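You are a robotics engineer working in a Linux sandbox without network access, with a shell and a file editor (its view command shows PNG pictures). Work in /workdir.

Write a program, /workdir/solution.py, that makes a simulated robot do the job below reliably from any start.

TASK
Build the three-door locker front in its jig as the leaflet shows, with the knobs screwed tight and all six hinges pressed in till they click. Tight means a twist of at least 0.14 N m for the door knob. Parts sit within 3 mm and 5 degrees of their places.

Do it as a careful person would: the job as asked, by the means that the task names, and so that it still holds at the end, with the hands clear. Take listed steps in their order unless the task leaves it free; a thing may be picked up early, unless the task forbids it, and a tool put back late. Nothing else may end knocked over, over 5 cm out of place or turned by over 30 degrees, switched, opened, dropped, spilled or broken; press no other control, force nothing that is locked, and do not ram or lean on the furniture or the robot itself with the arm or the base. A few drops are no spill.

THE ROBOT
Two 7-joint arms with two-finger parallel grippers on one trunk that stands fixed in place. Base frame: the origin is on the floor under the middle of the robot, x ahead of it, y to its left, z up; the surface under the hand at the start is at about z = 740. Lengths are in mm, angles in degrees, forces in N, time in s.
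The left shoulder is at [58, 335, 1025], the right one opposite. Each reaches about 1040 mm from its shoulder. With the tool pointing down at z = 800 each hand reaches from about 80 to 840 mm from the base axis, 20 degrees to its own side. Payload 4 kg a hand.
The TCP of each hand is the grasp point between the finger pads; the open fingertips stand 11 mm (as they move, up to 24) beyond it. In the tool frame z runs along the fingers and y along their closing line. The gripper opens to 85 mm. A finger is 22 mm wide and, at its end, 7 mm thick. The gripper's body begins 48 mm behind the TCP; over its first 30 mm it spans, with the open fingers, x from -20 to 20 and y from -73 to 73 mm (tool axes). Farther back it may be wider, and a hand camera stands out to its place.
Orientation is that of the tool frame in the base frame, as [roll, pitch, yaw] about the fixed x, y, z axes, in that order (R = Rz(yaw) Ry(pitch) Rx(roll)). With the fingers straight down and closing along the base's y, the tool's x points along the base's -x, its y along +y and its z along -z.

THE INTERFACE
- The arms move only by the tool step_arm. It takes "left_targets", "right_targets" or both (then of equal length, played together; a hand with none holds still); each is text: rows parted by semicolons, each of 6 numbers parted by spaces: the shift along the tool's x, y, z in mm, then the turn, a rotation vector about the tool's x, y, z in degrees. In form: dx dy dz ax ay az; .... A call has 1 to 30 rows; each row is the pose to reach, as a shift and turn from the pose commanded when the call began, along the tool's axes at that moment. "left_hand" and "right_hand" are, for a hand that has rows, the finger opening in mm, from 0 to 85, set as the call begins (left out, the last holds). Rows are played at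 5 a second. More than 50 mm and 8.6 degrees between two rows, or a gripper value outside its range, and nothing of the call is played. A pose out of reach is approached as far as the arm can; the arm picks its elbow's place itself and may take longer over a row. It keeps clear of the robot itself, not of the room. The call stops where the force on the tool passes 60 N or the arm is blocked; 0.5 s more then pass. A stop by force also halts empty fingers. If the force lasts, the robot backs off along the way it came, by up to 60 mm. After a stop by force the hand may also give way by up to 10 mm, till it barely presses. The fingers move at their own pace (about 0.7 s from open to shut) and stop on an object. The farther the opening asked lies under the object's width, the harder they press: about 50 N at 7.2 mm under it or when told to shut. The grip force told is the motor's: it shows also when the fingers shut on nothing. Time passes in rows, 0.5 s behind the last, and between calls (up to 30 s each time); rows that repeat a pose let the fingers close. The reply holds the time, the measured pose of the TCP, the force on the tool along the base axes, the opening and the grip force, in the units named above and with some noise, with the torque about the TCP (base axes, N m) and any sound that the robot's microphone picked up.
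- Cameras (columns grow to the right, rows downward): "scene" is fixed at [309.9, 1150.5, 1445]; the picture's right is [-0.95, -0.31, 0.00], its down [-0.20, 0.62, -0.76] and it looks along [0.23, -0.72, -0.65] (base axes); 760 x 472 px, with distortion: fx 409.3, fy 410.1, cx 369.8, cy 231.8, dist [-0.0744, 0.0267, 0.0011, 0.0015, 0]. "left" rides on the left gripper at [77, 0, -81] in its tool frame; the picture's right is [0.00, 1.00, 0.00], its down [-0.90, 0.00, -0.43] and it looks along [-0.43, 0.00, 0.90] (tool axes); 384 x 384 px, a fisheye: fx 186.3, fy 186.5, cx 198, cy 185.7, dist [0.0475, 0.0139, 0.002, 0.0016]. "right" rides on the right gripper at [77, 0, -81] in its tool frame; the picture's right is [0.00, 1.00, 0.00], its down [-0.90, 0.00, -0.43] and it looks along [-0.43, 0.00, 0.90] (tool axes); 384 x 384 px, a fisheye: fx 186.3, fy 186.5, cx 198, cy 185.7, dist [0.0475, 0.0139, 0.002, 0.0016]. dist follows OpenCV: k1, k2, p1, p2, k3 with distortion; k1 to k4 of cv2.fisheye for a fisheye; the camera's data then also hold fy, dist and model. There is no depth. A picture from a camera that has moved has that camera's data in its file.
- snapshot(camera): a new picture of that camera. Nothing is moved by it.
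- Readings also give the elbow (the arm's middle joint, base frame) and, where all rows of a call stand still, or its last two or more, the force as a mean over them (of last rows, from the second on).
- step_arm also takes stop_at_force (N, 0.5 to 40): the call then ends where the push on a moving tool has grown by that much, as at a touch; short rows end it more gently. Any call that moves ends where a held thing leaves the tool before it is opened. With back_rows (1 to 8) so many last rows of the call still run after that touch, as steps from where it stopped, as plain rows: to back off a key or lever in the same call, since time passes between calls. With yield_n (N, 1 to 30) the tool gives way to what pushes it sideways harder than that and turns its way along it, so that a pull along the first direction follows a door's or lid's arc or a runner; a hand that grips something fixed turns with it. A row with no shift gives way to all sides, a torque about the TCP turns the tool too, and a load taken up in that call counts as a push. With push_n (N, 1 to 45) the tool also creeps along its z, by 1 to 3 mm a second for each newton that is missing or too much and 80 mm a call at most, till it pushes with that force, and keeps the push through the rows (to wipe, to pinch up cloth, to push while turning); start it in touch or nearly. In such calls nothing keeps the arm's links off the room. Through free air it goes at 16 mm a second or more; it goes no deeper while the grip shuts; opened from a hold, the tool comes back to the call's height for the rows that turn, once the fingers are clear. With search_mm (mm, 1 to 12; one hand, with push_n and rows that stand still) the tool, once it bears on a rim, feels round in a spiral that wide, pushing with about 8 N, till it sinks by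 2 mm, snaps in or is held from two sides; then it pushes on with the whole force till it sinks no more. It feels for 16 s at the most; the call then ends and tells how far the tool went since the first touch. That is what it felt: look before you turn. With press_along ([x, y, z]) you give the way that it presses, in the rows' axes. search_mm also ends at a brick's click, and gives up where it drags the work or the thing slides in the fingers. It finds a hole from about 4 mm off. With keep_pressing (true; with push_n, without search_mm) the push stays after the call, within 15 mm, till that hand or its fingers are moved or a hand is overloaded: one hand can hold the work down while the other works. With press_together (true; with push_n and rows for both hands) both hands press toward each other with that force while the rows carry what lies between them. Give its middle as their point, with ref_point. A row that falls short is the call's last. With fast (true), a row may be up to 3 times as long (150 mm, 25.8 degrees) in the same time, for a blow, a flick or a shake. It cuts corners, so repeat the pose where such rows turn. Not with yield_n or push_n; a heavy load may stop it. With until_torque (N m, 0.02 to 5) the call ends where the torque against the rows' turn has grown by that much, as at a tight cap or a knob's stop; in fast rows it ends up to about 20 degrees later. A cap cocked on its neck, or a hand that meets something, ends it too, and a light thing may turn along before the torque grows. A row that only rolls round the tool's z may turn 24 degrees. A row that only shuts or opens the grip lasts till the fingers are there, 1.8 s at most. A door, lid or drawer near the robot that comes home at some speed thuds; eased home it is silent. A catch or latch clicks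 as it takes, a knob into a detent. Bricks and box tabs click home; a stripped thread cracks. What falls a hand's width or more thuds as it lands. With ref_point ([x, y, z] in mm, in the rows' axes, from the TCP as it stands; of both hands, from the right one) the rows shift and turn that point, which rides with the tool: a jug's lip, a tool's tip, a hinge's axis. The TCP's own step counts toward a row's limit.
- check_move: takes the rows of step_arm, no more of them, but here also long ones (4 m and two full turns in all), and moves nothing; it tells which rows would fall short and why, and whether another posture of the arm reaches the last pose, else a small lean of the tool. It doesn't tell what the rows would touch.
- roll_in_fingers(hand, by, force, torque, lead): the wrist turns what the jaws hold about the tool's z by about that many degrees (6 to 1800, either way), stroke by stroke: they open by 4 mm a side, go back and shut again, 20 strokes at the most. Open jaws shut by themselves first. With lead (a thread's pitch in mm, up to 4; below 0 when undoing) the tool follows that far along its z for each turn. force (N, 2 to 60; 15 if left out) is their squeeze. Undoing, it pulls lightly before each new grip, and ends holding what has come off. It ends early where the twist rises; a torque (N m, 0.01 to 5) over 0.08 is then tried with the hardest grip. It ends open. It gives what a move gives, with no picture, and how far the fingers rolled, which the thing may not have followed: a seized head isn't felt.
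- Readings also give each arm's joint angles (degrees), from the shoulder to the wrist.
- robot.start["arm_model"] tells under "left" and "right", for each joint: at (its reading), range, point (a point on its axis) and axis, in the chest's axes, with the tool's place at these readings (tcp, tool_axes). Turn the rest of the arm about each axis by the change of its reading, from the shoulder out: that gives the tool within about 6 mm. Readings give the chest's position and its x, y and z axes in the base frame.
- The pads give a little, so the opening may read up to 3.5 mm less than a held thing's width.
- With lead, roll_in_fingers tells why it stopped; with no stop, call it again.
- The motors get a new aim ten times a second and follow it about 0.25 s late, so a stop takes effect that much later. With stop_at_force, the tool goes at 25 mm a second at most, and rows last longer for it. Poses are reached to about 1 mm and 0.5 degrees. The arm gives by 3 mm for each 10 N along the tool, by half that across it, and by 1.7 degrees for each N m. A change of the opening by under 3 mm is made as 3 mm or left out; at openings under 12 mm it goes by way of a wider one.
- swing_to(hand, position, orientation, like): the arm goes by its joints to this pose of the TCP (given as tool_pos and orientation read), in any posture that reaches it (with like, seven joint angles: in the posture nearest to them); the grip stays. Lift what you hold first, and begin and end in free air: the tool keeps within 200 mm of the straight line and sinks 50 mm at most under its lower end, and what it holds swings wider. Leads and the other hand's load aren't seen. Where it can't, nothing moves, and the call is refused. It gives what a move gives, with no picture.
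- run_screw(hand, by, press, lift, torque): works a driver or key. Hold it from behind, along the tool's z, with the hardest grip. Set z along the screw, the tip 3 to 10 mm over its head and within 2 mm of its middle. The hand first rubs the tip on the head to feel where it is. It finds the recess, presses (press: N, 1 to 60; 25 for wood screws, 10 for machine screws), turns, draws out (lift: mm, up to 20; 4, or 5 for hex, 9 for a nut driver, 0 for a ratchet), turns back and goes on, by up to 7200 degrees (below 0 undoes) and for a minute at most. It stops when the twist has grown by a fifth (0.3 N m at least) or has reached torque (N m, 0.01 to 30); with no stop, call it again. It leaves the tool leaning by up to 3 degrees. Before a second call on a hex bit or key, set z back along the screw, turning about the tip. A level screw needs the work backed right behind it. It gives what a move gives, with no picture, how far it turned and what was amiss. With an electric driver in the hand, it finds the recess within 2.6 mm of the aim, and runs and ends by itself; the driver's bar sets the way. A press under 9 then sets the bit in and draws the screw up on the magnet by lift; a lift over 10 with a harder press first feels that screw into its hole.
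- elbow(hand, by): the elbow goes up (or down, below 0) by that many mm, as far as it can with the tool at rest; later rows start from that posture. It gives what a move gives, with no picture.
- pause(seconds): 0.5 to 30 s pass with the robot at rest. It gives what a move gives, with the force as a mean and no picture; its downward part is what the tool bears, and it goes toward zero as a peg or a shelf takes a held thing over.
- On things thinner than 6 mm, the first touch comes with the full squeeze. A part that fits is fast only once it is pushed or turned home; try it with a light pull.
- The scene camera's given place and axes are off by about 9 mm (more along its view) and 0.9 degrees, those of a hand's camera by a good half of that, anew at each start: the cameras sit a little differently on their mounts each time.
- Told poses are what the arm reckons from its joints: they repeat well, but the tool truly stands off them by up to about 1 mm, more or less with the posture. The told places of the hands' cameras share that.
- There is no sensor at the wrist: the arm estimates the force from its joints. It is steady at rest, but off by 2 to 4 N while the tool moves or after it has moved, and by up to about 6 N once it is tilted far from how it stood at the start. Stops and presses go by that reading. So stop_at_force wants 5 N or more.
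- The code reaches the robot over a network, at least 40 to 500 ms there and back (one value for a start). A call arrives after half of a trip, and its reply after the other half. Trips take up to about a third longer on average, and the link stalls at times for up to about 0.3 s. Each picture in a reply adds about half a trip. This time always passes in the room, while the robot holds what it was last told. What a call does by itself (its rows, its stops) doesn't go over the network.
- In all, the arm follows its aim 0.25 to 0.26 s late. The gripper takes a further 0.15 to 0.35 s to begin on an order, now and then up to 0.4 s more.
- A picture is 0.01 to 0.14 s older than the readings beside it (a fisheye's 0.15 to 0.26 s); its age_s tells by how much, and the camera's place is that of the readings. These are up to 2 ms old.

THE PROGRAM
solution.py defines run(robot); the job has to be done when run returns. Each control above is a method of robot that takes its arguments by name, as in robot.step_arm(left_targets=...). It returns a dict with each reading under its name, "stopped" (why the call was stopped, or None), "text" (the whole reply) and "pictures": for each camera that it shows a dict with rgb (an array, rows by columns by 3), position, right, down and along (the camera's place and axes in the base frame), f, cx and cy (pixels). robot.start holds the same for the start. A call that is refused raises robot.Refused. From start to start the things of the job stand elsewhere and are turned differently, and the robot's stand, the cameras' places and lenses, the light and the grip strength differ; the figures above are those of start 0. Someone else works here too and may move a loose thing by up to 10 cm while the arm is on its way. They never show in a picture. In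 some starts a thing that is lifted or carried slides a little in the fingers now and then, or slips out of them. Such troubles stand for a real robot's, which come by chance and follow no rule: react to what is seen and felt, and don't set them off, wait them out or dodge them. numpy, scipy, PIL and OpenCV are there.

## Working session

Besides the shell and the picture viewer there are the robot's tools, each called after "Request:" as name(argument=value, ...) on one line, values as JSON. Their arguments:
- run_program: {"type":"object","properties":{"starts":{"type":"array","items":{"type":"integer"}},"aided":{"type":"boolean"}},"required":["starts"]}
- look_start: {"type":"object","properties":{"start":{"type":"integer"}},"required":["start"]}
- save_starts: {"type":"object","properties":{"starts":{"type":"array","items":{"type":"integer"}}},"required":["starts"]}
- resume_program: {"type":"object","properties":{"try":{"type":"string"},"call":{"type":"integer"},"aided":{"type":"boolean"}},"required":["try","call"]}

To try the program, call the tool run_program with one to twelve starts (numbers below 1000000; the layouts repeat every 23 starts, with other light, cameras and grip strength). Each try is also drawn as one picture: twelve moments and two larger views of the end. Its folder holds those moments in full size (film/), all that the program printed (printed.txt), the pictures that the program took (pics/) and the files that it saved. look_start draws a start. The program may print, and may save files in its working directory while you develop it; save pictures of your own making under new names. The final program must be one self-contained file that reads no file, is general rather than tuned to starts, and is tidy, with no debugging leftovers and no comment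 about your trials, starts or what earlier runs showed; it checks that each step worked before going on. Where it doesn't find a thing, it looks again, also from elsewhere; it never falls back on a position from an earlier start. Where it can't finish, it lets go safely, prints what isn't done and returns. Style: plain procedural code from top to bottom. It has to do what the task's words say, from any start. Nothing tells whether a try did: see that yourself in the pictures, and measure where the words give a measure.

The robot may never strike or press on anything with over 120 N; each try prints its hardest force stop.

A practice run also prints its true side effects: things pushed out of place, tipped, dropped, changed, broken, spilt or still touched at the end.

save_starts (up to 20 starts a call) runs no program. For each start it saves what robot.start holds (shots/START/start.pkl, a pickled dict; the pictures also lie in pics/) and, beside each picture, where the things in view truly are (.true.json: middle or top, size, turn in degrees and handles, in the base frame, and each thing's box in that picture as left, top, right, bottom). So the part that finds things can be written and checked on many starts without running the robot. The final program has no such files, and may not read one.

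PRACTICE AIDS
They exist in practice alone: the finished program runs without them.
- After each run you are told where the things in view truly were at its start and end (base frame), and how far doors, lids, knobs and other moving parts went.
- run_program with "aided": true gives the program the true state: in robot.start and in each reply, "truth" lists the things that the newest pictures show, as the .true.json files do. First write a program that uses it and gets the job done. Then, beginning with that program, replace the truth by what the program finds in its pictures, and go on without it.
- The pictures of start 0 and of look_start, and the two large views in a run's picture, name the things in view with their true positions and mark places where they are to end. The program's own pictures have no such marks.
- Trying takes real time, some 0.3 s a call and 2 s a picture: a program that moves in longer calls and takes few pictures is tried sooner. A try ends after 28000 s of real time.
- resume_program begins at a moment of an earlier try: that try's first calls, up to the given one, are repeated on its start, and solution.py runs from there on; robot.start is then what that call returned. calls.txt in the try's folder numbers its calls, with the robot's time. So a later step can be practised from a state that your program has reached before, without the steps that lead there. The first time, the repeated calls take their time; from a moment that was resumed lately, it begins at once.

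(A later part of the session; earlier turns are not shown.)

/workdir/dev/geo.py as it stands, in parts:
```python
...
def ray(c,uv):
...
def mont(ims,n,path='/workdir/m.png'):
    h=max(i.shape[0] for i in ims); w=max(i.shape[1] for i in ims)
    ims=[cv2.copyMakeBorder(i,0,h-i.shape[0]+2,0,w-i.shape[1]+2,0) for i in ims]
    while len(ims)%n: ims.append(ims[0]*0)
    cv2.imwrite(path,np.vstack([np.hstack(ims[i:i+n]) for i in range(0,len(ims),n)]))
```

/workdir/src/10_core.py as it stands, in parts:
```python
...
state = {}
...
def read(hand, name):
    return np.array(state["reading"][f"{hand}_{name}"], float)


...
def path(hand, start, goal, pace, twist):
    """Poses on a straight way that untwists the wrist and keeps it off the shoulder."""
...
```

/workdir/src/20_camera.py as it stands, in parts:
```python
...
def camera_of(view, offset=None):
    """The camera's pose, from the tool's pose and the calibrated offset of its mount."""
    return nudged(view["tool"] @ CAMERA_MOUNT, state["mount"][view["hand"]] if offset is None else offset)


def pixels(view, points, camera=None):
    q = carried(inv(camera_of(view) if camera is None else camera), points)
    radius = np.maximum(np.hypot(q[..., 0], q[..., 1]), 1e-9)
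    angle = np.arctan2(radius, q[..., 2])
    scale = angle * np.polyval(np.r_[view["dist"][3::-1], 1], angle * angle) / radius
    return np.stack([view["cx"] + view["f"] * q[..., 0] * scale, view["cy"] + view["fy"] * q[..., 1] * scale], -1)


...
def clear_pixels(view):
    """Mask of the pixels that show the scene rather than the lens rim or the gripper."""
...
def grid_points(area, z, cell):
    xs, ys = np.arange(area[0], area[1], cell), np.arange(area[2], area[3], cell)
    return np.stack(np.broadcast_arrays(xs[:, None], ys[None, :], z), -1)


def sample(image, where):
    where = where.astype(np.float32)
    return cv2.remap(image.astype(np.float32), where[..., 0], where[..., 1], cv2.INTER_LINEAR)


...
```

Request:
run_program(starts=[0,1,2,3,4,5,6,7,8,9,10,11])

```text
start 0: the program ran to its end; ended at 100 s after 61 calls; force stops 0; side effects: none; picture: runs/010_start0/film.png
truly, at the start (base frame, mm): plain rail middle [321.0, 298.0, 749.0], turned -90.0 degrees; drilled rail middle [397.0, 233.0, 749.0], turned -90.0 degrees; stile middle [732.0, 708.0, 749.0], turned -174.0 degrees; stile middle [711.0, 468.0, 749.0], turned 10.0 degrees; stile middle [720.0, 168.0, 749.0], turned -18.0 degrees; stile middle [886.0, -20.0, 749.0], turned 89.0 degrees; locker door middle [380.0, 738.0, 777.0], turned -88.0 degrees; locker door middle [570.0, 738.0, 777.0], turned -93.0 degrees; locker door middle [540.0, -218.0, 777.0], turned -88.0 degrees; door knob middle [766.0, -160.0, 753.0], turned -52.0 degrees; door knob middle [762.0, -97.0, 753.0], turned -121.0 degrees; door knob middle [662.0, -323.0, 753.0], turned -86.0 degrees; knock-in hinge middle [325.0, -156.0, 755.0], turned -90.0 degrees; knock-in hinge middle [325.0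, -218.0, 755.0], turned -90.0 degrees; knock-in hinge middle [325.0, -280.0, 755.0], turned -90.0 degrees; knock-in hinge middle [399.0, -156.0, 755.0], turned -90.0 degrees
truly, at the end (base frame, mm): plain rail middle [321.0, 298.0, 749.0], turned -90.0 degrees; drilled rail middle [397.0, 233.0, 749.0], turned -90.0 degrees; stile middle [732.0, 708.0, 749.0], turned -174.0 degrees; stile middle [711.0, 468.0, 749.0], turned 10.0 degrees; stile middle [720.0, 168.0, 749.0], turned -18.0 degrees; stile middle [886.0, -20.0, 749.0], turned 89.0 degrees; locker door middle [380.0, 738.0, 777.0], turned -88.0 degrees; locker door middle [570.0, 738.0, 777.0], turned -93.0 degrees; locker door middle [540.0, -218.0, 777.0], turned -88.0 degrees; door knob middle [766.0, -160.0, 753.0], turned -52.0 degrees; door knob middle [662.0, -323.0, 753.0], turned -86.0 degrees; knock-in hinge middle [325.0, -156.0, 755.0], turned -90.0 degrees; knock-in hinge middle [325.0, -218.0, 755.0], turned -90.0 degrees; knock-in hinge middle [325.0, -280.0, 755.0], turned -90.0 degrees; knock-in hinge middle [399.0, -156.0, 755.0], turned -90.0 degrees; knock-in hinge middle [399.0, -218.0, 755.0], turned -90.0 degrees
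right [array([ 542., -207.,  780.])]
[ 540.97 -217.75  779.77] 1.9489087745758948 0.9959731543624161 [ 6.6  -4.63  8.01 -0.27  0.32 -0.15]
0 0 [-0.14  0.43 -0.05 -0.   -0.    0.  ]
0 1 [-0.09  0.37  0.16 -0.1   0.    0.  ]
0 2 [-0.12  0.35  0.07 -0.   -0.    0.  ]
0 0 [ 0.59 -0.49 -0.65 -0.1   0.    0.  ]
0 1 [-0.33  0.24  0.5  -0.   -0.    0.  ]
0 2 [-0.26  0.21  0.37 -0.   -0.    0.  ]
2 0 [ 0.03 -0.14 -0.55  0.03 -0.08  0.12]
2 1 [ 0.08 -0.8  -0.31  0.1  -0.    0.  ]
2 2 [ 0.07  0.05  0.35 -0.17  0.02  0.09]
2 0 [-0.22  0.34  0.14  0.17 -0.02 -0.09]
2 1 [ 0.42 -0.01 -0.16 -0.07  0.02  0.09]
2 2 [-0.41  0.06 -0.17 -0.13  0.08 -0.12]
1.2 0 [ 0.26  0.18  0.1   0.17 -0.12 -0.07]
1.2 1 [ 0.07  0.18  0.15 -0.2  -0.    0.  ]
1.2 2 [-0.34  0.16  0.59  0.2  -0.2   0.04]
1.2 0 [-0.23 -0.47 -0.92  0.    0.2  -0.04]
1.2 1 [ 0.57 -0.15  0.49 -0.13 -0.12 -0.07]
1.2 2 [-0.04  0.28 -0.29 -0.05  0.33  0.13]
left [array([572., 735., 780.]), array([386., 735., 780.])]
[379.04 738.69 779.26] 1.9782138149426949 0.9036281179138322 [-3.35  0.46 -7.05 -0.95 -0.1   0.3 ]

start 1: the program ran to its end; ended at 107 s after 59 calls; force stops 0; side effects: none; picture: runs/010_start1/film.png
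truly, at the start (base frame, mm): plain rail middle [264.0, 342.0, 749.0], turned -90.0 degrees; drilled rail middle [326.0, 288.0, 749.0], turned -89.0 degrees; stile middle [715.0, 807.0, 749.0], turned 129.0 degrees; stile middle [653.0, 456.0, 749.0], turned -3.0 degrees; stile middle [666.0, 129.0, 749.0], turned -6.0 degrees; stile middle [765.0, -146.0, 749.0], turned -5.0 degrees; locker door middle [330.0, 788.0, 777.0], turned -88.0 degrees; locker door middle [520.0, 788.0, 777.0], turned -93.0 degrees; locker door middle [490.0, -168.0, 777.0], turned -88.0 degrees; door knob middle [687.0, -128.0, 753.0], turned -57.0 degrees; door knob middle [607.0, -154.0, 753.0], turned -78.0 degrees; door knob middle [661.0, -234.0, 753.0], turned -122.0 degrees; knock-in hinge middle [275.0, -106.0, 755.0], turned -90.0 degrees; knock-in hinge middle [275.0, -168.0, 755.0], turned -90.0 degrees; knock-in hinge middle [275.0, -230.0, 755.0], turned -90.0 degrees; knock-in hinge middle [349.0, -106.0, 755.0], turned -90.0 degrees
truly, at the end (base frame, mm): plain rail middle [264.0, 342.0, 749.0], turned -90.0 degrees; drilled rail middle [326.0, 288.0, 749.0], turned -89.0 degrees; stile middle [715.0, 807.0, 749.0], turned 129.0 degrees; stile middle [653.0, 456.0, 749.0], turned -3.0 degrees; stile middle [666.0, 129.0, 749.0], turned -6.0 degrees; stile middle [765.0, -146.0, 749.0], turned -5.0 degrees; locker door middle [330.0, 788.0, 777.0], turned -88.0 degrees; locker door middle [520.0, 788.0, 777.0], turned -93.0 degrees; locker door middle [490.0, -168.0, 777.0], turned -88.0 degrees; door knob middle [687.0, -128.0, 753.0], turned -57.0 degrees; door knob middle [607.0, -154.0, 753.0], turned -78.0 degrees; door knob middle [661.0, -234.0, 753.0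], turned -122.0 degrees; knock-in hinge middle [275.0, -106.0, 755.0], turned -90.0 degrees; knock-in hinge middle [275.0, -168.0, 755.0], turned -90.0 degrees; knock-in hinge middle [275.0, -230.0, 755.0], turned -90.0 degrees; knock-in hinge middle [349.0, -106.0, 755.0], turned -90.0 degrees
right [array([ 497., -171.,  780.])]
[ 490.45 -168.28  780.02] 1.9811013074959722 1.0 [-0.58  0.78 -0.84 -0.35 -0.15 -0.11]
0 0 [-0.23  0.02  0.03 -0.   -0.    0.  ]
0 1 [-0.05 -0.02  0.31 -0.    0.1  -0.02]
0 2 [-0.08 -0.04  0.21 -0.   -0.    0.  ]
0 0 [ 0.02 -0.31  0.32 -0.1   0.   -0.  ]
0 1 [-0.13 -0.15  0.12 -0.   -0.    0.  ]
0 2 [ 0.59  0.49 -0.33 -0.   -0.    0.  ]
2 0 [-1.03  0.17  0.1   0.03  0.12  0.07]
2 1 [ 0.51  0.53 -0.39  0.1  -0.2   0.04]
2 2 [ 0.51 -0.47 -0.28 -0.1   0.2  -0.04]
2 0 [-0.5   0.25  0.22  0.13 -0.17  0.14]
2 1 [-0.08 -0.21 -0.11 -0.17  0.12  0.07]
2 2 [ 0.36 -0.19  0.4  -0.13 -0.12 -0.07]
1.2 0 [-0.92 -0.06 -0.82  0.17 -0.02 -0.09]
1.2 1 [ 1.23  0.41  0.61 -0.25 -0.06  0.21]
1.2 2 [-0.36 -0.15  0.11  0.27  0.08 -0.12]
1.2 0 [ 0.09 -0.1  -0.11  0.05 -0.14 -0.17]
1.2 1 [-0.76 -0.13 -0.61 -0.05  0.24  0.15]
1.2 2 [ 0.94 -0.1   0.72 -0.05 -0.04 -0.19]
left [array([524., 786., 780.]), array([338., 786., 780.])]
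skip 90
[330.19 788.09 779.65] 2.0096959760290054 1.0 [-3.03  0.03  4.22 -0.41  0.11 -0.44]

start 2: the program ran to its end; ended at 101 s after 61 calls; force stops 0; side effects: none; picture: runs/010_start2/film.png
truly, at the start (base frame, mm): plain rail middle [366.0, 325.0, 749.0], turned -90.0 degrees; drilled rail middle [436.0, 331.0, 749.0], turned -88.0 degrees; stile middle [890.0, 757.0, 749.0], turned -13.0 degrees; stile middle [764.0, 468.0, 749.0], turned 4.0 degrees; stile middle [753.0, 194.0, 749.0], turned 4.0 degrees; stile middle [815.0, -112.0, 749.0], turned -174.0 degrees; locker door middle [430.0, 788.0, 777.0], turned -88.0 degrees; locker door middle [620.0, 788.0, 777.0], turned -93.0 degrees; locker door middle [590.0, -168.0, 777.0], turned -88.0 degrees; door knob middle [746.0, -82.0, 753.0], turned -105.0 degrees; door knob middle [723.0, -167.0, 753.0], turned -94.0 degrees; door knob middle [717.0, -273.0, 753.0], turned -101.0 degrees; knock-in hinge middle [375.0, -106.0, 755.0], turned -90.0 degrees; knock-in hinge middle [375.0, -168.0, 755.0], turned -90.0 degrees; knock-in hinge middle [375.0, -230.0, 755.0], turned -90.0 degrees; knock-in hinge middle [449.0, -106.0, 755.0], turned -90.0 degrees
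truly, at the end (base frame, mm): plain rail middle [366.0, 325.0, 749.0], turned -90.0 degrees; drilled rail middle [436.0, 331.0, 749.0], turned -88.0 degrees; stile middle [890.0, 757.0, 749.0], turned -13.0 degrees; stile middle [764.0, 468.0, 749.0], turned 4.0 degrees; stile middle [753.0, 194.0, 749.0], turned 4.0 degrees; stile middle [815.0, -112.0, 749.0], turned -174.0 degrees; locker door middle [430.0, 788.0, 777.0], turned -88.0 degrees; locker door middle [620.0, 788.0, 777.0], turned -93.0 degrees; locker door middle [590.0, -168.0, 777.0], turned -88.0 degrees; door knob middle [746.0, -82.0, 753.0], turned -105.0 degrees; knock-in hinge middle [375.0, -106.0, 755.0], turned -90.0 degrees; knock-in hinge middle [375.0, -168.0, 755.0], turned -90.0 degrees; knock-in hinge middle [375.0, -230.0, 755.0], turned -90.0 degrees; knock-in hinge middle [449.0, -106.0, 755.0], turned -90.0 degrees; knock-in hinge middle [449.0, -168.0, 755.0], turned -90.0 degrees; knock-in hinge middle [449.0, -230.0, 755.0], turned -90.0 degrees
right [array([ 599., -165.,  780.])]
[ 589.79 -167.74  779.87] 2.0818136190358825 0.9689119170984456 [ 1.06  5.08 10.15  0.12 -0.03  0.59]
0 0 [-0.42  0.1   0.35  0.   -0.   -0.  ]
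0 1 [-0.3   0.12  0.41  0.   -0.   -0.  ]
0 2 [ 0.37 -0.83 -0.83  0.   -0.   -0.  ]
0 0 [ 0.08  0.24  0.14  0.   -0.   -0.  ]
0 1 [-0.14  0.32  0.08  0.   -0.   -0.  ]
0 2 [-0.14  0.32  0.08  0.   -0.   -0.  ]
2 0 [ 0.36 -0.29  0.33  0.08 -0.13  0.33]
2 1 [ 0.04  0.06 -0.93  0.1   0.1  -0.02]
2 2 [-0.17  0.15  1.01 -0.08  0.04 -0.3 ]
2 0 [-0.08  0.24 -0.58 -0.07 -0.08  0.12]
2 1 [-0.63 -0.44  0.14  0.05 -0.06  0.21]
2 2 [ 0.62  0.19  0.09  0.25  0.06 -0.21]
1.2 0 [-0.18 -0.03 -0.45 -0.3  -0.1   0.02]
1.2 1 [ 0.01  0.2   0.62  0.    0.2  -0.04]
1.2 2 [-0.15 -0.3  -0.29  0.13  0.02  0.09]
1.2 0 [-0.04  0.3   0.22 -0.05  0.16 -0.23]
1.2 1 [ 0.24  0.39  0.12  0.18 -0.33  0.37]
1.2 2 [-0.42 -0.64 -0.33 -0.15  0.16 -0.23]
left [array([623., 783., 780.]), array([437., 783., 780.]), array([ 596., -141.,  780.])]
[430.16 788.19 779.41] 2.0277023828026417 0.9933184855233853 [-1.69  3.19 -8.22 -0.21  0.11 -0.16]

start 3: the program ran to its end; ended at 105 s after 61 calls; force stops 0; side effects: none; picture: runs/010_start3/film.png
truly, at the start (base frame, mm): plain rail middle [300.0, 289.0, 749.0], turned -92.0 degrees; drilled rail middle [376.0, 223.0, 749.0], turned 92.0 degrees; stile middle [806.0, 652.0, 749.0], turned -35.0 degrees; stile middle [716.0, 389.0, 749.0], turned 3.0 degrees; stile middle [706.0, 148.0, 749.0], turned 3.0 degrees; stile middle [817.0, -200.0, 749.0], turned -10.0 degrees; locker door middle [380.0, 738.0, 777.0], turned -88.0 degrees; locker door middle [570.0, 738.0, 777.0], turned -93.0 degrees; locker door middle [540.0, -218.0, 777.0], turned -88.0 degrees; door knob middle [704.0, -50.0, 753.0], turned -106.0 degrees; door knob middle [681.0, -224.0, 753.0], turned -163.0 degrees; door knob middle [713.0, -152.0, 753.0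], turned -94.0 degrees; knock-in hinge middle [325.0, -156.0, 755.0], turned -90.0 degrees; knock-in hinge middle [325.0, -218.0, 755.0], turned -90.0 degrees; knock-in hinge middle [325.0, -280.0, 755.0], turned -90.0 degrees; knock-in hinge middle [399.0, -156.0, 755.0], turned -90.0 degrees
truly, at the end (base frame, mm): plain rail middle [300.0, 289.0, 749.0], turned -92.0 degrees; drilled rail middle [376.0, 223.0, 749.0], turned 92.0 degrees; stile middle [806.0, 652.0, 749.0], turned -35.0 degrees; stile middle [716.0, 389.0, 749.0], turned 3.0 degrees; stile middle [706.0, 148.0, 749.0], turned 3.0 degrees; stile middle [817.0, -200.0, 749.0], turned -10.0 degrees; locker door middle [380.0, 738.0, 777.0], turned -88.0 degrees; locker door middle [570.0, 738.0, 777.0], turned -93.0 degrees; locker door middle [540.0, -218.0, 777.0], turned -88.0 degrees; door knob middle [704.0, -50.0, 753.0], turned -106.0 degrees; door knob middle [681.0, -224.0, 753.0], turned -163.0 degrees; door knob middle [713.0, -152.0, 753.0], turned -94.0 degrees; knock-in hinge middle [325.0, -156.0, 755.0], turned -90.0 degrees; knock-in hinge middle [325.0, -218.0, 755.0], turned -90.0 degrees; knock-in hinge middle [325.0, -280.0, 755.0], turned -90.0 degrees; knock-in hinge middle [399.0, -156.0, 755.0], turned -90.0 degrees
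right [array([ 542., -222.,  780.])]
[ 539.76 -218.03  779.82] 1.9895064163567384 1.0 [-0.82  3.87 -3.35  0.17 -0.53 -0.11]
0 0 [ 0.24 -0.    0.33  0.    0.    0.  ]
0 1 [ 0.15 -0.2   0.4   0.    0.    0.  ]
0 2 [ 0.15 -0.2   0.4   0.    0.    0.  ]
0 0 [ 0.1   0.81 -0.28  0.    0.    0.  ]
0 1 [-0.28 -0.08 -0.09  0.    0.    0.  ]
0 2 [-0.29  0.02 -0.11  0.    0.    0.  ]
2 0 [ 0.41 -0.36 -0.29 -0.1  -0.21  0.44]
2 1 [-0.58 -0.08  0.24  0.17 -0.12 -0.07]
2 2 [ 0.46 -0.22 -0.12  0.03  0.22  0.05]
2 0 [-0.52  0.53  0.18 -0.15  0.15 -0.23]
2 1 [ 0.81 -0.23 -0.22 -0.02 -0.33  0.37]
2 2 [-0.15  0.59  0.39  0.17  0.17 -0.14]
1.2 0 [-0.24 -0.49 -0.48 -0.25 -0.14 -0.17]
1.2 1 [ 0.08 -0.01  0.28  0.18  0.26  0.24]
1.2 2 [-0.12  0.01 -0.09 -0.15 -0.33 -0.12]
1.2 0 [-0.23 -0.43 -0.16  0.05  0.24  0.15]
1.2 1 [ 0.12  0.12 -0.06  0.22 -0.16 -0.26]
1.2 2 [ 0.45  0.44 -0.01 -0.15  0.24  0.15]
left [array([386., 735., 780.]), array([572., 735., 780.])]
[379.42 737.75 779.59] 2.1516462572121213 1.0 [-0.92  2.15 -1.23 -0.19  0.11 -0.45]

start 4: the program ran to its end; ended at 98 s after 61 calls; force stops 0; side effects: none; picture: runs/010_start4/film.png
truly, at the start (base frame, mm): plain rail middle [343.0, 185.0, 749.0], turned -91.0 degrees; drilled rail middle [427.0, 146.0, 749.0], turned -87.0 degrees; stile middle [904.0, 558.0, 749.0], turned -65.0 degrees; stile middle [764.0, 330.0, 749.0], turned 12.0 degrees; stile middle [762.0, -21.0, 749.0], turned 0.0 degrees; stile middle [916.0, -260.0, 749.0], turned -123.0 degrees; locker door middle [430.0, 638.0, 777.0], turned -88.0 degrees; locker door middle [620.0, 638.0, 777.0], turned -93.0 degrees; locker door middle [590.0, -318.0, 777.0], turned -88.0 degrees; door knob middle [758.0, -177.0, 753.0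], turned -100.0 degrees; door knob middle [726.0, -261.0, 753.0], turned 96.0 degrees; door knob middle [768.0, -325.0, 753.0], turned 6.0 degrees; knock-in hinge middle [375.0, -256.0, 755.0], turned -90.0 degrees; knock-in hinge middle [375.0, -318.0, 755.0], turned -90.0 degrees; knock-in hinge middle [375.0, -380.0, 755.0], turned -90.0 degrees; knock-in hinge middle [449.0, -256.0, 755.0], turned -90.0 degrees
truly, at the end (base frame, mm): plain rail middle [343.0, 185.0, 749.0], turned -91.0 degrees; drilled rail middle [427.0, 146.0, 749.0], turned -87.0 degrees; stile middle [904.0, 558.0, 749.0], turned -65.0 degrees; stile middle [764.0, 330.0, 749.0], turned 12.0 degrees; stile middle [762.0, -21.0, 749.0], turned 0.0 degrees; stile middle [916.0, -260.0, 749.0], turned -123.0 degrees; locker door middle [430.0, 638.0, 777.0], turned -88.0 degrees; locker door middle [620.0, 638.0, 777.0], turned -93.0 degrees; locker door middle [590.0, -318.0, 777.0], turned -88.0 degrees; door knob middle [758.0, -177.0, 753.0], turned -100.0 degrees; door knob middle [726.0, -261.0, 753.0], turned 96.0 degrees; door knob middle [768.0, -325.0, 753.0], turned 6.0 degrees; knock-in hinge middle [375.0, -256.0, 755.0], turned -90.0 degrees; knock-in hinge middle [375.0, -318.0, 755.0], turned -90.0 degrees; knock-in hinge middle [375.0, -380.0, 755.0], turned -90.0 degrees; knock-in hinge middle [449.0, -256.0, 755.0], turned -90.0 degrees
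right [array([ 593., -315.,  780.])]
[ 589.84 -317.58  779.77] 2.1188576351943285 1.0 [-0.18  4.34  0.73  0.32  0.28 -0.01]
0 0 [-0.54  0.81  0.32  0.1  -0.    0.  ]
0 1 [ 0.1  -0.27  0.48  0.   -0.   -0.  ]
0 2 [-0.08 -0.79 -0.52  0.   -0.   -0.  ]
0 0 [ 0.26  0.62  0.35  0.   -0.   -0.  ]
0 1 [ 0.33  0.6   0.23  0.   -0.   -0.  ]
0 2 [-0.44 -0.94 -0.18  0.   -0.   -0.  ]
2 0 [ 0.12  0.33 -0.25 -0.03 -0.02 -0.09]
2 1 [-0.21  0.38  0.04 -0.   -0.1   0.02]
2 2 [ 0.17 -0.44  0.01  0.15 -0.25  0.25]
2 0 [-0.32  0.04  0.14 -0.17  0.22  0.05]
2 1 [ 0.36  0.21  0.34 -0.13 -0.02 -0.09]
2 2 [ 0.11  0.09 -0.2   0.27  0.08 -0.12]
1.2 0 [ 0.08  0.1   0.18 -0.15  0.04  0.19]
1.2 1 [-0.05 -0.38 -0.63 -0.2  -0.08 -0.38]
1.2 2 [-0.34  0.46  0.53  0.   -0.02  0.4 ]
1.2 0 [ 0.16 -0.49 -0.61  0.27 -0.02 -0.09]
1.2 1 [-0.24  0.23  0.93 -0.15 -0.14 -0.17]
1.2 2 [ 0.07  0.22 -0.63 -0.05  0.04  0.19]
left [array([623., 636., 780.]), array([437., 636., 780.])]
[429.97 638.13 779.84] 2.0933629749632594 1.0 [-4.13  2.01  3.82 -0.1   0.17  0.27]

start 5: the program ran to its end; ended at 98 s after 61 calls; force stops 0; side effects: none; picture: runs/010_start5/film.png
truly, at the start (base frame, mm): plain rail middle [256.0, 182.0, 749.0], turned -90.0 degrees; drilled rail middle [324.0, 229.0, 749.0], turned -91.0 degrees; stile middle [757.0, 574.0, 749.0], turned -140.0 degrees; stile middle [674.0, 334.0, 749.0], turned -2.0 degrees; stile middle [678.0, 82.0, 749.0], turned 2.0 degrees; stile middle [741.0, -144.0, 749.0], turned -85.0 degrees; locker door middle [330.0, 688.0, 777.0], turned -88.0 degrees; locker door middle [520.0, 688.0, 777.0], turned -93.0 degrees; locker door middle [490.0, -268.0, 777.0], turned -88.0 degrees; door knob middle [695.0, -222.0, 753.0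], turned -75.0 degrees; door knob middle [611.0, -219.0, 753.0], turned -78.0 degrees; door knob middle [631.0, -358.0, 753.0], turned -109.0 degrees; knock-in hinge middle [275.0, -206.0, 755.0], turned -90.0 degrees; knock-in hinge middle [275.0, -268.0, 755.0], turned -90.0 degrees; knock-in hinge middle [275.0, -330.0, 755.0], turned -90.0 degrees; knock-in hinge middle [349.0, -206.0, 755.0], turned -90.0 degrees
truly, at the end (base frame, mm): plain rail middle [256.0, 182.0, 749.0], turned -90.0 degrees; drilled rail middle [324.0, 229.0, 749.0], turned -91.0 degrees; stile middle [757.0, 574.0, 749.0], turned -140.0 degrees; stile middle [674.0, 334.0, 749.0], turned -2.0 degrees; stile middle [678.0, 82.0, 749.0], turned 2.0 degrees; stile middle [741.0, -144.0, 749.0], turned -85.0 degrees; locker door middle [330.0, 688.0, 777.0], turned -88.0 degrees; locker door middle [520.0, 688.0, 777.0], turned -93.0 degrees; locker door middle [490.0, -268.0, 777.0], turned -88.0 degrees; door knob middle [695.0, -222.0, 753.0], turned -75.0 degrees; door knob middle [611.0, -219.0, 753.0], turned -78.0 degrees; door knob middle [631.0, -358.0, 753.0], turned -109.0 degrees; knock-in hinge middle [275.0, -206.0, 755.0], turned -90.0 degrees; knock-in hinge middle [275.0, -268.0, 755.0], turned -90.0 degrees; knock-in hinge middle [275.0, -330.0, 755.0], turned -90.0 degrees; knock-in hinge middle [349.0, -206.0, 755.0], turned -90.0 degrees
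right [array([ 494., -273.,  780.])]
[ 490.05 -268.15  779.74] 1.9724792374416598 1.0 [-2.98 -3.98 14.19 -0.24 -0.39  0.34]
0 0 [-0.62  0.67  0.68 -0.    0.   -0.  ]
0 1 [ 0.2   0.05 -0.46 -0.    0.   -0.  ]
0 2 [ 0.37 -0.14  0.59 -0.    0.   -0.  ]
0 0 [-0.03 -0.35 -0.2  -0.    0.   -0.  ]
0 1 [-1.01  0.59 -0.46 -0.    0.   -0.  ]
0 2 [ 0.63 -0.14  0.73 -0.    0.   -0.  ]
2 0 [-0.04 -0.44 -0.36 -0.    0.   -0.  ]
2 1 [-0.41  0.17  0.14  0.05  0.04  0.19]
2 2 [ 0.24  0.13 -0.14 -0.07  0.12  0.07]
2 0 [ 0.2   0.18  0.07  0.3  -0.   -0.  ]
2 1 [-0.11 -0.41 -0.25 -0.3  -0.1   0.02]
2 2 [ 0.21  0.69  0.06  0.02  0.04 -0.3 ]
1.2 0 [-0.15 -0.73  0.1   0.03  0.12  0.07]
1.2 1 [-0.01  0.6   0.1   0.17 -0.31 -0.03]
1.2 2 [ 0.08 -0.39 -0.24  0.03  0.12  0.07]
1.2 0 [ 0.21  0.03  0.43 -0.1  -0.   -0.  ]
1.2 1 [-0.01 -0.25 -0.4  -0.   -0.1   0.02]
1.2 2 [-0.3   0.04  0.03 -0.   -0.1   0.02]
left [array([521., 687., 780.]), array([335., 690., 780.])]
[330.12 687.7  779.96] 1.9372452850501376 1.0 [ 0.92 -1.96 -2.78 -0.44  0.13 -0.09]

start 6: the program ran to its end; ended at 101 s after 57 calls; force stops 0; side effects: none; picture: runs/010_start6/film.png
truly, at the start (base frame, mm): plain rail middle [335.0, 394.0, 749.0], turned -90.0 degrees; drilled rail middle [402.0, 367.0, 749.0], turned -88.0 degrees; stile middle [751.0, 864.0, 749.0], turned -32.0 degrees; stile middle [765.0, 511.0, 749.0], turned -7.0 degrees; stile middle [764.0, 216.0, 749.0], turned 14.0 degrees; stile middle [927.0, -3.0, 749.0], turned -69.0 degrees; locker door middle [430.0, 838.0, 777.0], turned -88.0 degrees; locker door middle [620.0, 838.0, 777.0], turned -93.0 degrees; locker door middle [590.0, -118.0, 777.0], turned -88.0 degrees; door knob middle [774.0, -86.0, 753.0],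 turned -113.0 degrees; door knob middle [720.0, -39.0, 753.0], turned -86.0 degrees; door knob middle [598.0, -240.0, 753.0], turned -97.0 degrees; knock-in hinge middle [375.0, -56.0, 755.0], turned -90.0 degrees; knock-in hinge middle [375.0, -118.0, 755.0], turned -90.0 degrees; knock-in hinge middle [375.0, -180.0, 755.0], turned -90.0 degrees; knock-in hinge middle [449.0, -56.0, 755.0], turned -90.0 degrees
truly, at the end (base frame, mm): plain rail middle [335.0, 394.0, 749.0], turned -90.0 degrees; drilled rail middle [402.0, 367.0, 749.0], turned -88.0 degrees; stile middle [751.0, 864.0, 749.0], turned -32.0 degrees; stile middle [765.0, 511.0, 749.0], turned -7.0 degrees; stile middle [764.0, 216.0, 749.0], turned 14.0 degrees; stile middle [927.0, -3.0, 749.0], turned -69.0 degrees; locker door middle [430.0, 838.0, 777.0], turned -88.0 degrees; locker door middle [620.0, 838.0, 777.0], turned -93.0 degrees; locker door middle [590.0, -118.0, 777.0], turned -88.0 degrees; door knob middle [774.0, -86.0, 753.0], turned -113.0 degrees; door knob middle [720.0, -39.0, 753.0], turned -86.0 degrees; door knob middle [598.0, -240.0, 753.0], turned -97.0 degrees; knock-in hinge middle [375.0, -56.0, 755.0], turned -90.0 degrees; knock-in hinge middle [375.0, -118.0, 755.0], turned -90.0 degrees; knock-in hinge middle [375.0, -180.0, 755.0], turned -90.0 degrees; knock-in hinge middle [449.0, -56.0, 755.0], turned -90.0 degrees
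right [array([ 590., -117.,  780.])]
[ 589.7  -117.76  779.4 ] 2.044745831104986 0.9964580873671782 [ 1.82 -3.52 -1.69 -0.44  0.13 -0.39]
0 0 [-0.36  0.06  1.08 -0.   -0.    0.  ]
0 1 [-0.39 -0.33  0.22 -0.   -0.    0.  ]
0 2 [-0.02  0.58 -0.4  -0.   -0.    0.  ]
0 0 [ 0.39 -0.17  0.55 -0.   -0.    0.  ]
0 1 [-0.12 -0.31 -0.55 -0.   -0.    0.  ]
0 2 [-0.07 -0.17 -0.38 -0.   -0.    0.  ]
2 0 [-0.52  0.33  0.42  0.17 -0.12 -0.07]
2 1 [ 0.55 -0.37 -0.14 -0.02  0.06  0.28]
2 2 [-0.09  0.28  0.11 -0.1  -0.1   0.02]
2 0 [ 0.15  0.23 -0.09  0.17  0.18 -0.14]
2 1 [-0.04  0.46 -0.41  0.17  0.08 -0.12]
2 2 [-0.58 -0.61  0.39 -0.15  0.04  0.19]
1.2 0 [ 0.06  0.09  0.1   0.1  -0.1   0.02]
1.2 1 [ 0.06 -0.29 -0.24 -0.25 -0.14 -0.17]
1.2 2 [0.27 0.1  0.15 0.33 0.12 0.07]
1.2 0 [-0.52 -0.17  0.02 -0.25  0.04  0.19]
1.2 1 [ 0.83  0.37 -0.04  0.1   0.    0.  ]
1.2 2 [-0.56 -0.4  -0.13  0.07 -0.02 -0.09]
left [array([620., 852., 780.]), array([428., 849., 780.]), array([ 590., -111.,  780.])]
skip 90
skip 90
[429.13 838.34 779.45] 2.1771683112933573 1.0 [ 0.49 -3.19 15.03  0.29  0.73  0.11]

start 7: the program ran to its end; ended at 114 s after 61 calls; force stops 0; side effects: none; picture: runs/010_start7/film.png
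truly, at the start (base frame, mm): plain rail middle [358.0, 260.0, 749.0], turned -90.0 degrees; drilled rail middle [438.0, 273.0, 749.0], turned 92.0 degrees; stile middle [816.0, 641.0, 749.0], turned 21.0 degrees; stile middle [753.0, 399.0, 749.0], turned -179.0 degrees; stile middle [747.0, 60.0, 749.0], turned 0.0 degrees; stile middle [838.0, -189.0, 749.0], turned 35.0 degrees; locker door middle [430.0, 738.0, 777.0], turned -88.0 degrees; locker door middle [620.0, 738.0, 777.0], turned -93.0 degrees; locker door middle [590.0, -218.0, 777.0], turned -88.0 degrees; door knob middle [707.0, -148.0, 753.0], turned -89.0 degrees; door knob middle [719.0, -213.0, 753.0], turned -92.0 degrees; door knob middle [710.0, -310.0, 753.0], turned -66.0 degrees; knock-in hinge middle [375.0, -156.0, 755.0], turned -90.0 degrees; knock-in hinge middle [375.0, -218.0, 755.0], turned -90.0 degrees; knock-in hinge middle [375.0, -280.0, 755.0], turned -90.0 degrees; knock-in hinge middle [449.0, -156.0, 755.0], turned -90.0 degrees
truly, at the end (base frame, mm): plain rail middle [358.0, 260.0, 749.0], turned -90.0 degrees; drilled rail middle [438.0, 273.0, 749.0], turned 92.0 degrees; stile middle [816.0, 641.0, 749.0], turned 21.0 degrees; stile middle [753.0, 399.0, 749.0], turned -179.0 degrees; stile middle [747.0, 60.0, 749.0], turned 0.0 degrees; stile middle [838.0, -189.0, 749.0], turned 35.0 degrees; locker door middle [430.0, 738.0, 777.0], turned -88.0 degrees; locker door middle [620.0, 738.0, 777.0], turned -93.0 degrees; locker door middle [590.0, -218.0, 777.0], turned -88.0 degrees; door knob middle [707.0, -148.0, 753.0], turned -89.0 degrees; door knob middle [719.0, -213.0, 753.0], turned -92.0 degrees; door knob middle [710.0, -310.0, 753.0], turned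 -66.0 degrees; knock-in hinge middle [375.0, -156.0, 755.0], turned -90.0 degrees; knock-in hinge middle [375.0, -218.0, 755.0], turned -90.0 degrees; knock-in hinge middle [375.0, -280.0, 755.0], turned -90.0 degrees; knock-in hinge middle [449.0, -156.0, 755.0], turned -90.0 degrees
right [array([ 599., -222.,  780.])]
[ 590.23 -217.8   779.82] 1.883348852008279 0.9974683544303797 [-1.42  4.04  8.2  -0.04 -0.59  0.17]
0 0 [ 0.38  0.05 -0.06  0.1  -0.49  0.11]
0 1 [-0.52  0.51  0.82 -0.   -0.    0.  ]
0 2 [ 0.75 -0.46 -0.58 -0.   -0.    0.  ]
0 0 [-0.65  0.56 -0.33 -0.1   0.    0.  ]
0 1 [-0.42 -0.34  0.22 -0.   -0.    0.  ]
0 2 [ 0.64  0.11  0.27 -0.   -0.    0.  ]
2 0 [-0.23 -0.12 -0.37  0.13  0.2   0.45]
2 1 [-0.38  0.3   0.21 -0.08 -0.06 -0.28]
2 2 [ 0.58 -0.33 -0.01 -0.    0.1  -0.02]
2 0 [-0.15 -0.28  0.05 -0.03  0.08 -0.12]
2 1 [ 0.22  0.2  -0.16  0.13 -0.27  0.16]
2 2 [-0.56  0.07  0.82 -0.    0.2  -0.04]
1.2 0 [ 0.19  0.25 -0.61 -0.03  0.18 -0.14]
1.2 1 [ 0.   -0.48  0.33 -0.   -0.29  0.06]
1.2 2 [-0.07  1.06 -0.09 -0.05  0.14  0.17]
1.2 0 [-0.25 -0.84  0.2  -0.05  0.06 -0.21]
1.2 1 [ 0.32  0.44 -0.12  0.07 -0.22 -0.05]
1.2 2 [-0.31 -0.49 -0.07  0.03  0.12  0.07]
left [array([434., 738., 780.]), array([623., 738., 780.])]
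[429.52 738.13 779.62] 1.9306141742007128 1.0 [ 2.79  4.4  -7.07  0.01 -0.03  0.13]

start 8: the program ran to its end; ended at 99 s after 61 calls; force stops 0; side effects: none; picture: runs/010_start8/film.png
truly, at the start (base frame, mm): plain rail middle [302.0, 331.0, 749.0], turned 87.0 degrees; drilled rail middle [398.0, 309.0, 749.0], turned -90.0 degrees; stile middle [792.0, 738.0, 749.0], turned 19.0 degrees; stile middle [705.0, 454.0, 749.0], turned 6.0 degrees; stile middle [726.0, 210.0, 749.0], turned -3.0 degrees; stile middle [773.0, -134.0, 749.0], turned 29.0 degrees; locker door middle [380.0, 788.0, 777.0], turned -88.0 degrees; locker door middle [570.0, 788.0, 777.0], turned -93.0 degrees; locker door middle [540.0, -168.0, 777.0], turned -88.0 degrees; door knob middle [660.0, -85.0, 753.0], turned 72.0 degrees; door knob middle [656.0, -157.0, 753.0], turned -144.0 degrees; door knob middle [669.0, -274.0, 753.0], turned -113.0 degrees; knock-in hinge middle [325.0, -106.0, 755.0], turned -90.0 degrees; knock-in hinge middle [325.0, -168.0, 755.0], turned -90.0 degrees; knock-in hinge middle [325.0, -230.0, 755.0], turned -90.0 degrees; knock-in hinge middle [399.0, -106.0, 755.0], turned -90.0 degrees
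truly, at the end (base frame, mm): plain rail middle [302.0, 331.0, 749.0], turned 87.0 degrees; drilled rail middle [398.0, 309.0, 749.0], turned -90.0 degrees; stile middle [792.0, 738.0, 749.0], turned 19.0 degrees; stile middle [705.0, 454.0, 749.0], turned 6.0 degrees; stile middle [726.0, 210.0, 749.0], turned -3.0 degrees; locker door middle [380.0, 788.0, 777.0], turned -88.0 degrees; locker door middle [570.0, 788.0, 777.0], turned -93.0 degrees; locker door middle [540.0, -168.0, 777.0], turned -88.0 degrees; door knob middle [660.0, -85.0, 753.0], turned 72.0 degrees; door knob middle [656.0, -157.0, 753.0], turned -144.0 degrees; door knob middle [669.0, -274.0, 753.0], turned -113.0 degrees; knock-in hinge middle [325.0, -106.0, 755.0], turned -90.0 degrees; knock-in hinge middle [325.0, -168.0, 755.0], turned -90.0 degrees; knock-in hinge middle [325.0, -230.0, 755.0], turned -90.0 degrees; knock-in hinge middle [399.0, -106.0, 755.0], turned -90.0 degrees; knock-in hinge middle [399.0, -168.0, 755.0], turned -90.0 degrees
right [array([ 542., -168.,  780.])]
[ 540.13 -168.14  779.72] 2.033191855913992 1.0 [ 1.55 -0.8  -0.92 -0.29 -0.21  0.33]
0 0 [-0.44  0.7   0.45 -0.    0.   -0.  ]
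0 1 [ 0.13 -0.84  0.85 -0.    0.   -0.  ]
0 2 [-0.63  0.56 -0.64 -0.    0.   -0.  ]
0 0 [ 0.63 -0.23  0.37 -0.    0.   -0.  ]
0 1 [ 0.08 -0.42 -0.92  0.1   0.    0.  ]
0 2 [-0.62  0.23  0.29 -0.    0.   -0.  ]
2 0 [ 0.4   0.5  -0.34 -0.2  -0.2   0.04]
2 1 [-0.15 -0.47  0.45 -0.13  0.27 -0.16]
2 2 [ 0.24  0.14 -0.11  0.17 -0.12 -0.07]
2 0 [ 0.03  0.02 -0.22  0.03 -0.08  0.12]
2 1 [-0.06  0.02  0.23 -0.3   0.2  -0.04]
2 2 [-0.23 -0.24  0.02  0.2  -0.1   0.02]
1.2 0 [ 0.49  0.06  0.03 -0.07  0.12  0.07]
1.2 1 [-0.5  -0.21 -0.18 -0.03 -0.02 -0.09]
1.2 2 [ 0.02  0.59  0.14 -0.03  0.08 -0.12]
1.2 0 [ 0.21 -0.35 -0.29  0.13 -0.08  0.12]
1.2 1 [ 0.51  0.02  0.4   0.03 -0.08  0.12]
1.2 2 [-0.57 -0.45  0.27 -0.05 -0.04 -0.19]
left [array([380., 777., 780.]), array([563., 777., 780.]), array([ 545., -147.,  780.])]
[379.04 788.34 779.7 ] 2.138408956728579 1.0 [ -2.62  -2.22 -12.77  -0.13  -0.57   0.21]

start 9: the program ran to its end; ended at 122 s after 61 calls; force stops 0; side effects: none; picture: runs/010_start9/film.png
truly, at the start (base frame, mm): plain rail middle [242.0, 257.0, 749.0], turned -89.0 degrees; drilled rail middle [332.0, 234.0, 749.0], turned -91.0 degrees; stile middle [756.0, 618.0, 749.0], turned -52.0 degrees; stile middle [668.0, 408.0, 749.0], turned -164.0 degrees; stile middle [665.0, 89.0, 749.0], turned 13.0 degrees; stile middle [791.0, -143.0, 749.0], turned 65.0 degrees; locker door middle [330.0, 738.0, 777.0], turned -88.0 degrees; locker door middle [520.0, 738.0, 777.0], turned -93.0 degrees; locker door middle [490.0, -218.0, 777.0], turned -88.0 degrees; door knob middle [628.0, -152.0, 753.0], turned -74.0 degrees; door knob middle [669.0, -246.0, 753.0], turned -115.0 degrees; door knob middle [601.0, -314.0, 753.0],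 turned -95.0 degrees; knock-in hinge middle [275.0, -156.0, 755.0], turned -90.0 degrees; knock-in hinge middle [275.0, -218.0, 755.0], turned -90.0 degrees; knock-in hinge middle [275.0, -280.0, 755.0], turned -90.0 degrees; knock-in hinge middle [349.0, -156.0, 755.0], turned -90.0 degrees
truly, at the end (base frame, mm): plain rail middle [242.0, 257.0, 749.0], turned -89.0 degrees; drilled rail middle [332.0, 234.0, 749.0], turned -91.0 degrees; stile middle [756.0, 618.0, 749.0], turned -52.0 degrees; stile middle [668.0, 408.0, 749.0], turned -164.0 degrees; stile middle [791.0, -143.0, 749.0], turned 65.0 degrees; locker door middle [330.0, 738.0, 777.0], turned -88.0 degrees; locker door middle [520.0, 738.0, 777.0], turned -93.0 degrees; locker door middle [490.0, -218.0, 777.0], turned -88.0 degrees; door knob middle [628.0, -152.0, 753.0], turned -74.0 degrees; door knob middle [669.0, -246.0, 753.0], turned -115.0 degrees; door knob middle [601.0, -314.0, 753.0], turned -95.0 degrees; knock-in hinge middle [275.0, -156.0, 755.0], turned -90.0 degrees; knock-in hinge middle [275.0, -218.0, 755.0], turned -90.0 degrees; knock-in hinge middle [275.0, -280.0, 755.0], turned -90.0 degrees; knock-in hinge middle [349.0, -156.0, 755.0], turned -90.0 degrees; knock-in hinge middle [349.0, -218.0, 755.0], turned -90.0 degrees
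right [array([ 491., -216.,  780.])]
[ 490.34 -218.04  779.83] 1.9276628011224346 1.0 [ 0.63 -3.66 11.28  0.08 -0.13  0.02]
0 0 [-0.01 -0.04  0.5   0.1  -0.   -0.  ]
0 1 [-0.37 -0.38 -0.07 -0.   -0.    0.  ]
0 2 [-0.25 -0.36 -0.01 -0.   -0.    0.  ]
0 0 [ 0.9   0.69  0.05 -0.   -0.    0.  ]
0 1 [-0.86 -0.47  0.14 -0.   -0.    0.  ]
0 2 [ 0.79  0.1  -0.32 -0.   -0.    0.  ]
2 0 [-0.47  0.11  0.27  0.13 -0.18  0.14]
2 1 [ 0.33 -0.17 -0.21 -0.33 -0.02 -0.09]
2 2 [-0.34  0.73  0.31  0.13 -0.18  0.14]
2 0 [-0.01 -0.23 -0.19  0.03  0.31  0.03]
2 1 [ 0.42 -0.52  0.29 -0.   -0.2   0.04]
2 2 [-0.41  0.27 -0.19  0.2   0.2  -0.04]
1.2 0 [ 0.71 -0.05 -0.15 -0.25 -0.14 -0.17]
1.2 1 [-0.69  0.03  0.43  0.05  0.24  0.15]
1.2 2 [ 0.2  -0.15 -0.09 -0.03 -0.22 -0.05]
1.2 0 [ 0.04  0.39 -0.37  0.25  0.06 -0.21]
1.2 1 [ 0.35 -0.03  0.06 -0.15  0.04  0.19]
1.2 2 [-0.35 -0.11 -0.26  0.13 -0.08  0.12]
left [array([527., 738., 780.]), array([341., 735., 780.])]
[329.63 738.21 779.48] 2.0243692030315192 0.9975932611311673 [-0.31  6.8   6.74  0.27 -0.16  0.04]

start 10: the program ran to its end; ended at 104 s after 61 calls; force stops 0; side effects: none; picture: runs/010_start10/film.png
truly, at the start (base frame, mm): plain rail middle [364.0, 312.0, 749.0], turned -89.0 degrees; drilled rail middle [448.0, 310.0, 749.0], turned -90.0 degrees; stile middle [882.0, 662.0, 749.0], turned -90.0 degrees; stile middle [750.0, 430.0, 749.0], turned 3.0 degrees; stile middle [791.0, 147.0, 749.0], turned 2.0 degrees; stile middle [881.0, -114.0, 749.0], turned -171.0 degrees; locker door middle [430.0, 788.0, 777.0], turned -88.0 degrees; locker door middle [620.0, 788.0, 777.0], turned -93.0 degrees; locker door middle [590.0, -168.0, 777.0], turned -88.0 degrees; door knob middle [597.0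, -56.0, 753.0], turned -88.0 degrees; door knob middle [738.0, -61.0, 753.0], turned -71.0 degrees; door knob middle [727.0, -158.0, 753.0], turned -102.0 degrees; knock-in hinge middle [375.0, -106.0, 755.0], turned -90.0 degrees; knock-in hinge middle [375.0, -168.0, 755.0], turned -90.0 degrees; knock-in hinge middle [375.0, -230.0, 755.0], turned -90.0 degrees; knock-in hinge middle [449.0, -106.0, 755.0], turned -90.0 degrees
truly, at the end (base frame, mm): plain rail middle [364.0, 312.0, 749.0], turned -89.0 degrees; drilled rail middle [448.0, 310.0, 749.0], turned -90.0 degrees; stile middle [882.0, 662.0, 749.0], turned -90.0 degrees; stile middle [750.0, 430.0, 749.0], turned 3.0 degrees; stile middle [791.0, 147.0, 749.0], turned 2.0 degrees; locker door middle [430.0, 788.0, 777.0], turned -88.0 degrees; locker door middle [620.0, 788.0, 777.0], turned -93.0 degrees; locker door middle [590.0, -168.0, 777.0], turned -88.0 degrees; door knob middle [597.0, -56.0, 753.0], turned -88.0 degrees; door knob middle [738.0, -61.0, 753.0], turned -71.0 degrees; door knob middle [727.0, -158.0, 753.0], turned -102.0 degrees; knock-in hinge middle [375.0, -106.0, 755.0], turned -90.0 degrees; knock-in hinge middle [375.0, -168.0, 755.0], turned -90.0 degrees; knock-in hinge middle [375.0, -230.0, 755.0], turned -90.0 degrees; knock-in hinge middle [449.0, -106.0, 755.0], turned -90.0 degrees; knock-in hinge middle [449.0, -168.0, 755.0], turned -90.0 degrees
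right [array([ 587., -165.,  780.])]
[ 589.4  -167.96  779.88] 2.1243904610210484 0.9963680387409201 [ 1.27 -3.17  3.31  0.35 -0.09  0.08]
0 0 [-0.45  0.44  0.4   0.1   0.   -0.  ]
0 1 [ 0.79 -0.44  0.46  0.    0.   -0.  ]
0 2 [-0.63  0.1  -0.22  0.1   0.   -0.  ]
0 0 [ 0.58 -0.42 -0.3   0.    0.   -0.  ]
0 1 [-0.41  0.49 -0.22  0.    0.   -0.  ]
0 2 [-0.39  0.51 -0.13  0.    0.   -0.  ]
2 0 [ 0.66 -0.37  0.25  0.1   0.   -0.  ]
2 1 [-0.24  0.02  0.31 -0.07  0.22  0.05]
2 2 [ 0.37 -0.65 -0.04 -0.25 -0.14 -0.17]
2 0 [-0.65  0.34 -0.31  0.2   0.1  -0.02]
2 1 [ 0.2   0.04  0.58 -0.02 -0.23  0.35]
2 2 [ 0.36  0.18 -0.77  0.07  0.08 -0.12]
1.2 0 [-0.52 -0.01  0.72  0.07 -0.02 -0.09]
1.2 1 [ 0.2  -0.44 -0.02 -0.15  0.06 -0.21]
1.2 2 [-0.02  0.35 -0.13 -0.1  -0.02  0.4 ]
1.2 0 [-0.04 -0.39 -0.18  0.05 -0.14 -0.17]
1.2 1 [-0.35  0.05  0.55 -0.13  0.27 -0.16]
1.2 2 [ 0.9   0.37 -0.6   0.05 -0.06  0.21]
left [array([626., 789., 780.]), array([437., 786., 780.]), array([ 596., -150.,  780.])]
[430.21 787.82 779.36] 1.9098545166444418 1.0 [-2.18  2.48  5.95 -0.12  0.2   0.29]

start 11: the program ran to its end; ended at 101 s after 61 calls; force stops 0; side effects: none; picture: runs/010_start11/film.png
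truly, at the start (base frame, mm): plain rail middle [349.0, 297.0, 749.0], turned 93.0 degrees; drilled rail middle [433.0, 232.0, 749.0], turned -92.0 degrees; stile middle [825.0, 661.0, 749.0], turned 171.0 degrees; stile middle [766.0, 374.0, 749.0], turned 11.0 degrees; stile middle [771.0, 120.0, 749.0], turned -5.0 degrees; stile middle [888.0, -154.0, 749.0], turned -35.0 degrees; locker door middle [430.0, 738.0, 777.0], turned -88.0 degrees; locker door middle [744.0, 696.0, 765.0], turned -113.0 degrees; locker door middle [590.0, -218.0, 777.0], turned -88.0 degrees; door knob middle [776.0, -185.0, 753.0], turned -105.0 degrees; door knob middle [722.0, -136.0, 753.0], turned -61.0 degrees; door knob middle [732.0, -270.0, 753.0], turned -79.0 degrees; knock-in hinge middle [375.0, -156.0, 755.0], turned -90.0 degrees; knock-in hinge middle [375.0, -218.0, 755.0], turned -90.0 degrees; knock-in hinge middle [375.0, -280.0, 755.0], turned -90.0 degrees; knock-in hinge middle [449.0, -156.0, 755.0], turned -90.0 degrees
truly, at the end (base frame, mm): plain rail middle [349.0, 297.0, 749.0], turned 93.0 degrees; drilled rail middle [433.0, 232.0, 749.0], turned -92.0 degrees; stile middle [825.0, 661.0, 749.0], turned 171.0 degrees; stile middle [766.0, 374.0, 749.0], turned 11.0 degrees; stile middle [771.0, 120.0, 749.0], turned -5.0 degrees; stile middle [888.0, -154.0, 749.0], turned -35.0 degrees; locker door middle [430.0, 738.0, 777.0], turned -88.0 degrees; locker door middle [744.0, 696.0, 765.0], turned -113.0 degrees; locker door middle [590.0, -218.0, 777.0], turned -88.0 degrees; door knob middle [722.0, -136.0, 753.0], turned -61.0 degrees; knock-in hinge middle [375.0, -156.0, 755.0], turned -90.0 degrees; knock-in hinge middle [375.0, -218.0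, 755.0], turned -90.0 degrees; knock-in hinge middle [375.0, -280.0, 755.0], turned -90.0 degrees; knock-in hinge middle [449.0, -156.0, 755.0], turned -90.0 degrees; knock-in hinge middle [449.0, -218.0, 755.0], turned -90.0 degrees; knock-in hinge middle [449.0, -280.0, 755.0], turned -90.0 degrees
right [array([ 599., -222.,  780.])]
[ 590.43 -217.46  779.77] 2.0900820318744264 1.0 [-1.53  3.61  3.13 -0.47 -0.44 -0.49]
0 0 [-0.31  0.18  0.34  0.   -0.   -0.  ]
0 1 [-0.28  0.1   0.45  0.   -0.   -0.  ]
0 2 [-0.55 -0.13 -0.59  0.   -0.   -0.  ]
0 0 [ 1.46  0.22  0.29 -0.2  -0.39  0.09]
0 1 [-0.38  0.01 -0.44 -0.02  0.08 -0.12]
0 2 [-0.33  0.06 -0.25 -0.03 -0.02 -0.09]
2 0 [0.23 0.13 0.23 0.28 0.06 0.28]
2 1 [-0.29 -0.29  0.25 -0.25 -0.14 -0.17]
2 2 [-0.21  0.1   0.14  0.08  0.17 -0.14]
2 0 [ 0.47 -0.34 -0.39  0.15 -0.06  0.21]
2 1 [-0.22  0.35  0.07  0.03 -0.08  0.12]
2 2 [ 0.19 -0.16  0.5   0.   -0.   -0.  ]
1.2 0 [-0.02  0.28 -0.31  0.   -0.   -0.  ]
1.2 1 [-0.17 -0.18 -0.06  0.   -0.   -0.  ]
1.2 2 [ 0.23  0.12 -0.13  0.   -0.   -0.  ]
1.2 0 [ 0.21 -0.11  0.29 -0.1  -0.   -0.  ]
1.2 1 [-0.51  0.18  0.3  -0.    0.29 -0.06]
1.2 2 [ 0.18 -0.04  0.17  0.02 -0.26 -0.24]
left [array([440., 741., 780.]), array([749., 696., 780.])]
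[429.75 738.63 778.87] 2.0311811504759976 1.0 [-0.5   4.33  5.63 -0.3   0.28 -0.18]
```

```bash
cd /workdir; cat > dev/L.py <<'E'
import sys,pickle,json,glob,numpy as np,cv2
sys.path.insert(0,'/workdir/dev')
from geo import mont
src=''.join(open(f).read() for f in sorted(glob.glob('/workdir/src/[0-9]*.py')))
exec(compile(src,'all.py','exec'))
np.set_printoptions(suppress=True,precision=2,linewidth=200)
def load(run):
    d=pickle.load(open(f'/workdir/runs/{run}/log.pkl','rb')); state.clear(); state.update(d['state']); return d['views']
def topim(view,x,y,z,w,h,res):
    "up=+x right=-y"
    u,v=np.meshgrid(np.arange(int(w/res))*res,np.arange(int(h/res))*res)
    P=np.stack([x+h/2-v,y+w/2-u,0*u+z],-1); m=pixels(view,P).astype(np.float32)
    return cv2.remap(view['rgb'],m[...,0],m[...,1],cv2.INTER_CUBIC)[:,:,::-1].copy()
def mosaic(views,area,z,cell):
    pts=grid_points(area,z,cell); tot=0;W=1e-12
    for view in views:
        where=pixels(view,pts); ray=camera_of(view)[:3,3]-pts
        w=((sample(clear_pixels(view),where)>0.99)*(ray[...,2]/np.linalg.norm(ray,axis=-1))**16)[...,None]
        tot=tot+w*sample(view['rgb'],where);W=W+w
    return np.clip(tot/W,0,255).astype(np.uint8)[::-1,::-1,::-1].copy()
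E
python3 - <<'E'
exec(open('/workdir/dev/L.py').read())
ims=[]
for s in (0,4,6,11):
    V=load(f'010_start{s}')
    sv=[v for v in V if 'calib' not in v['stack']]
    ims.append(mosaic(sv,(150,1100,-550,1100),758,2))
mont(ims,2)
E
```

```text
(no output)
```

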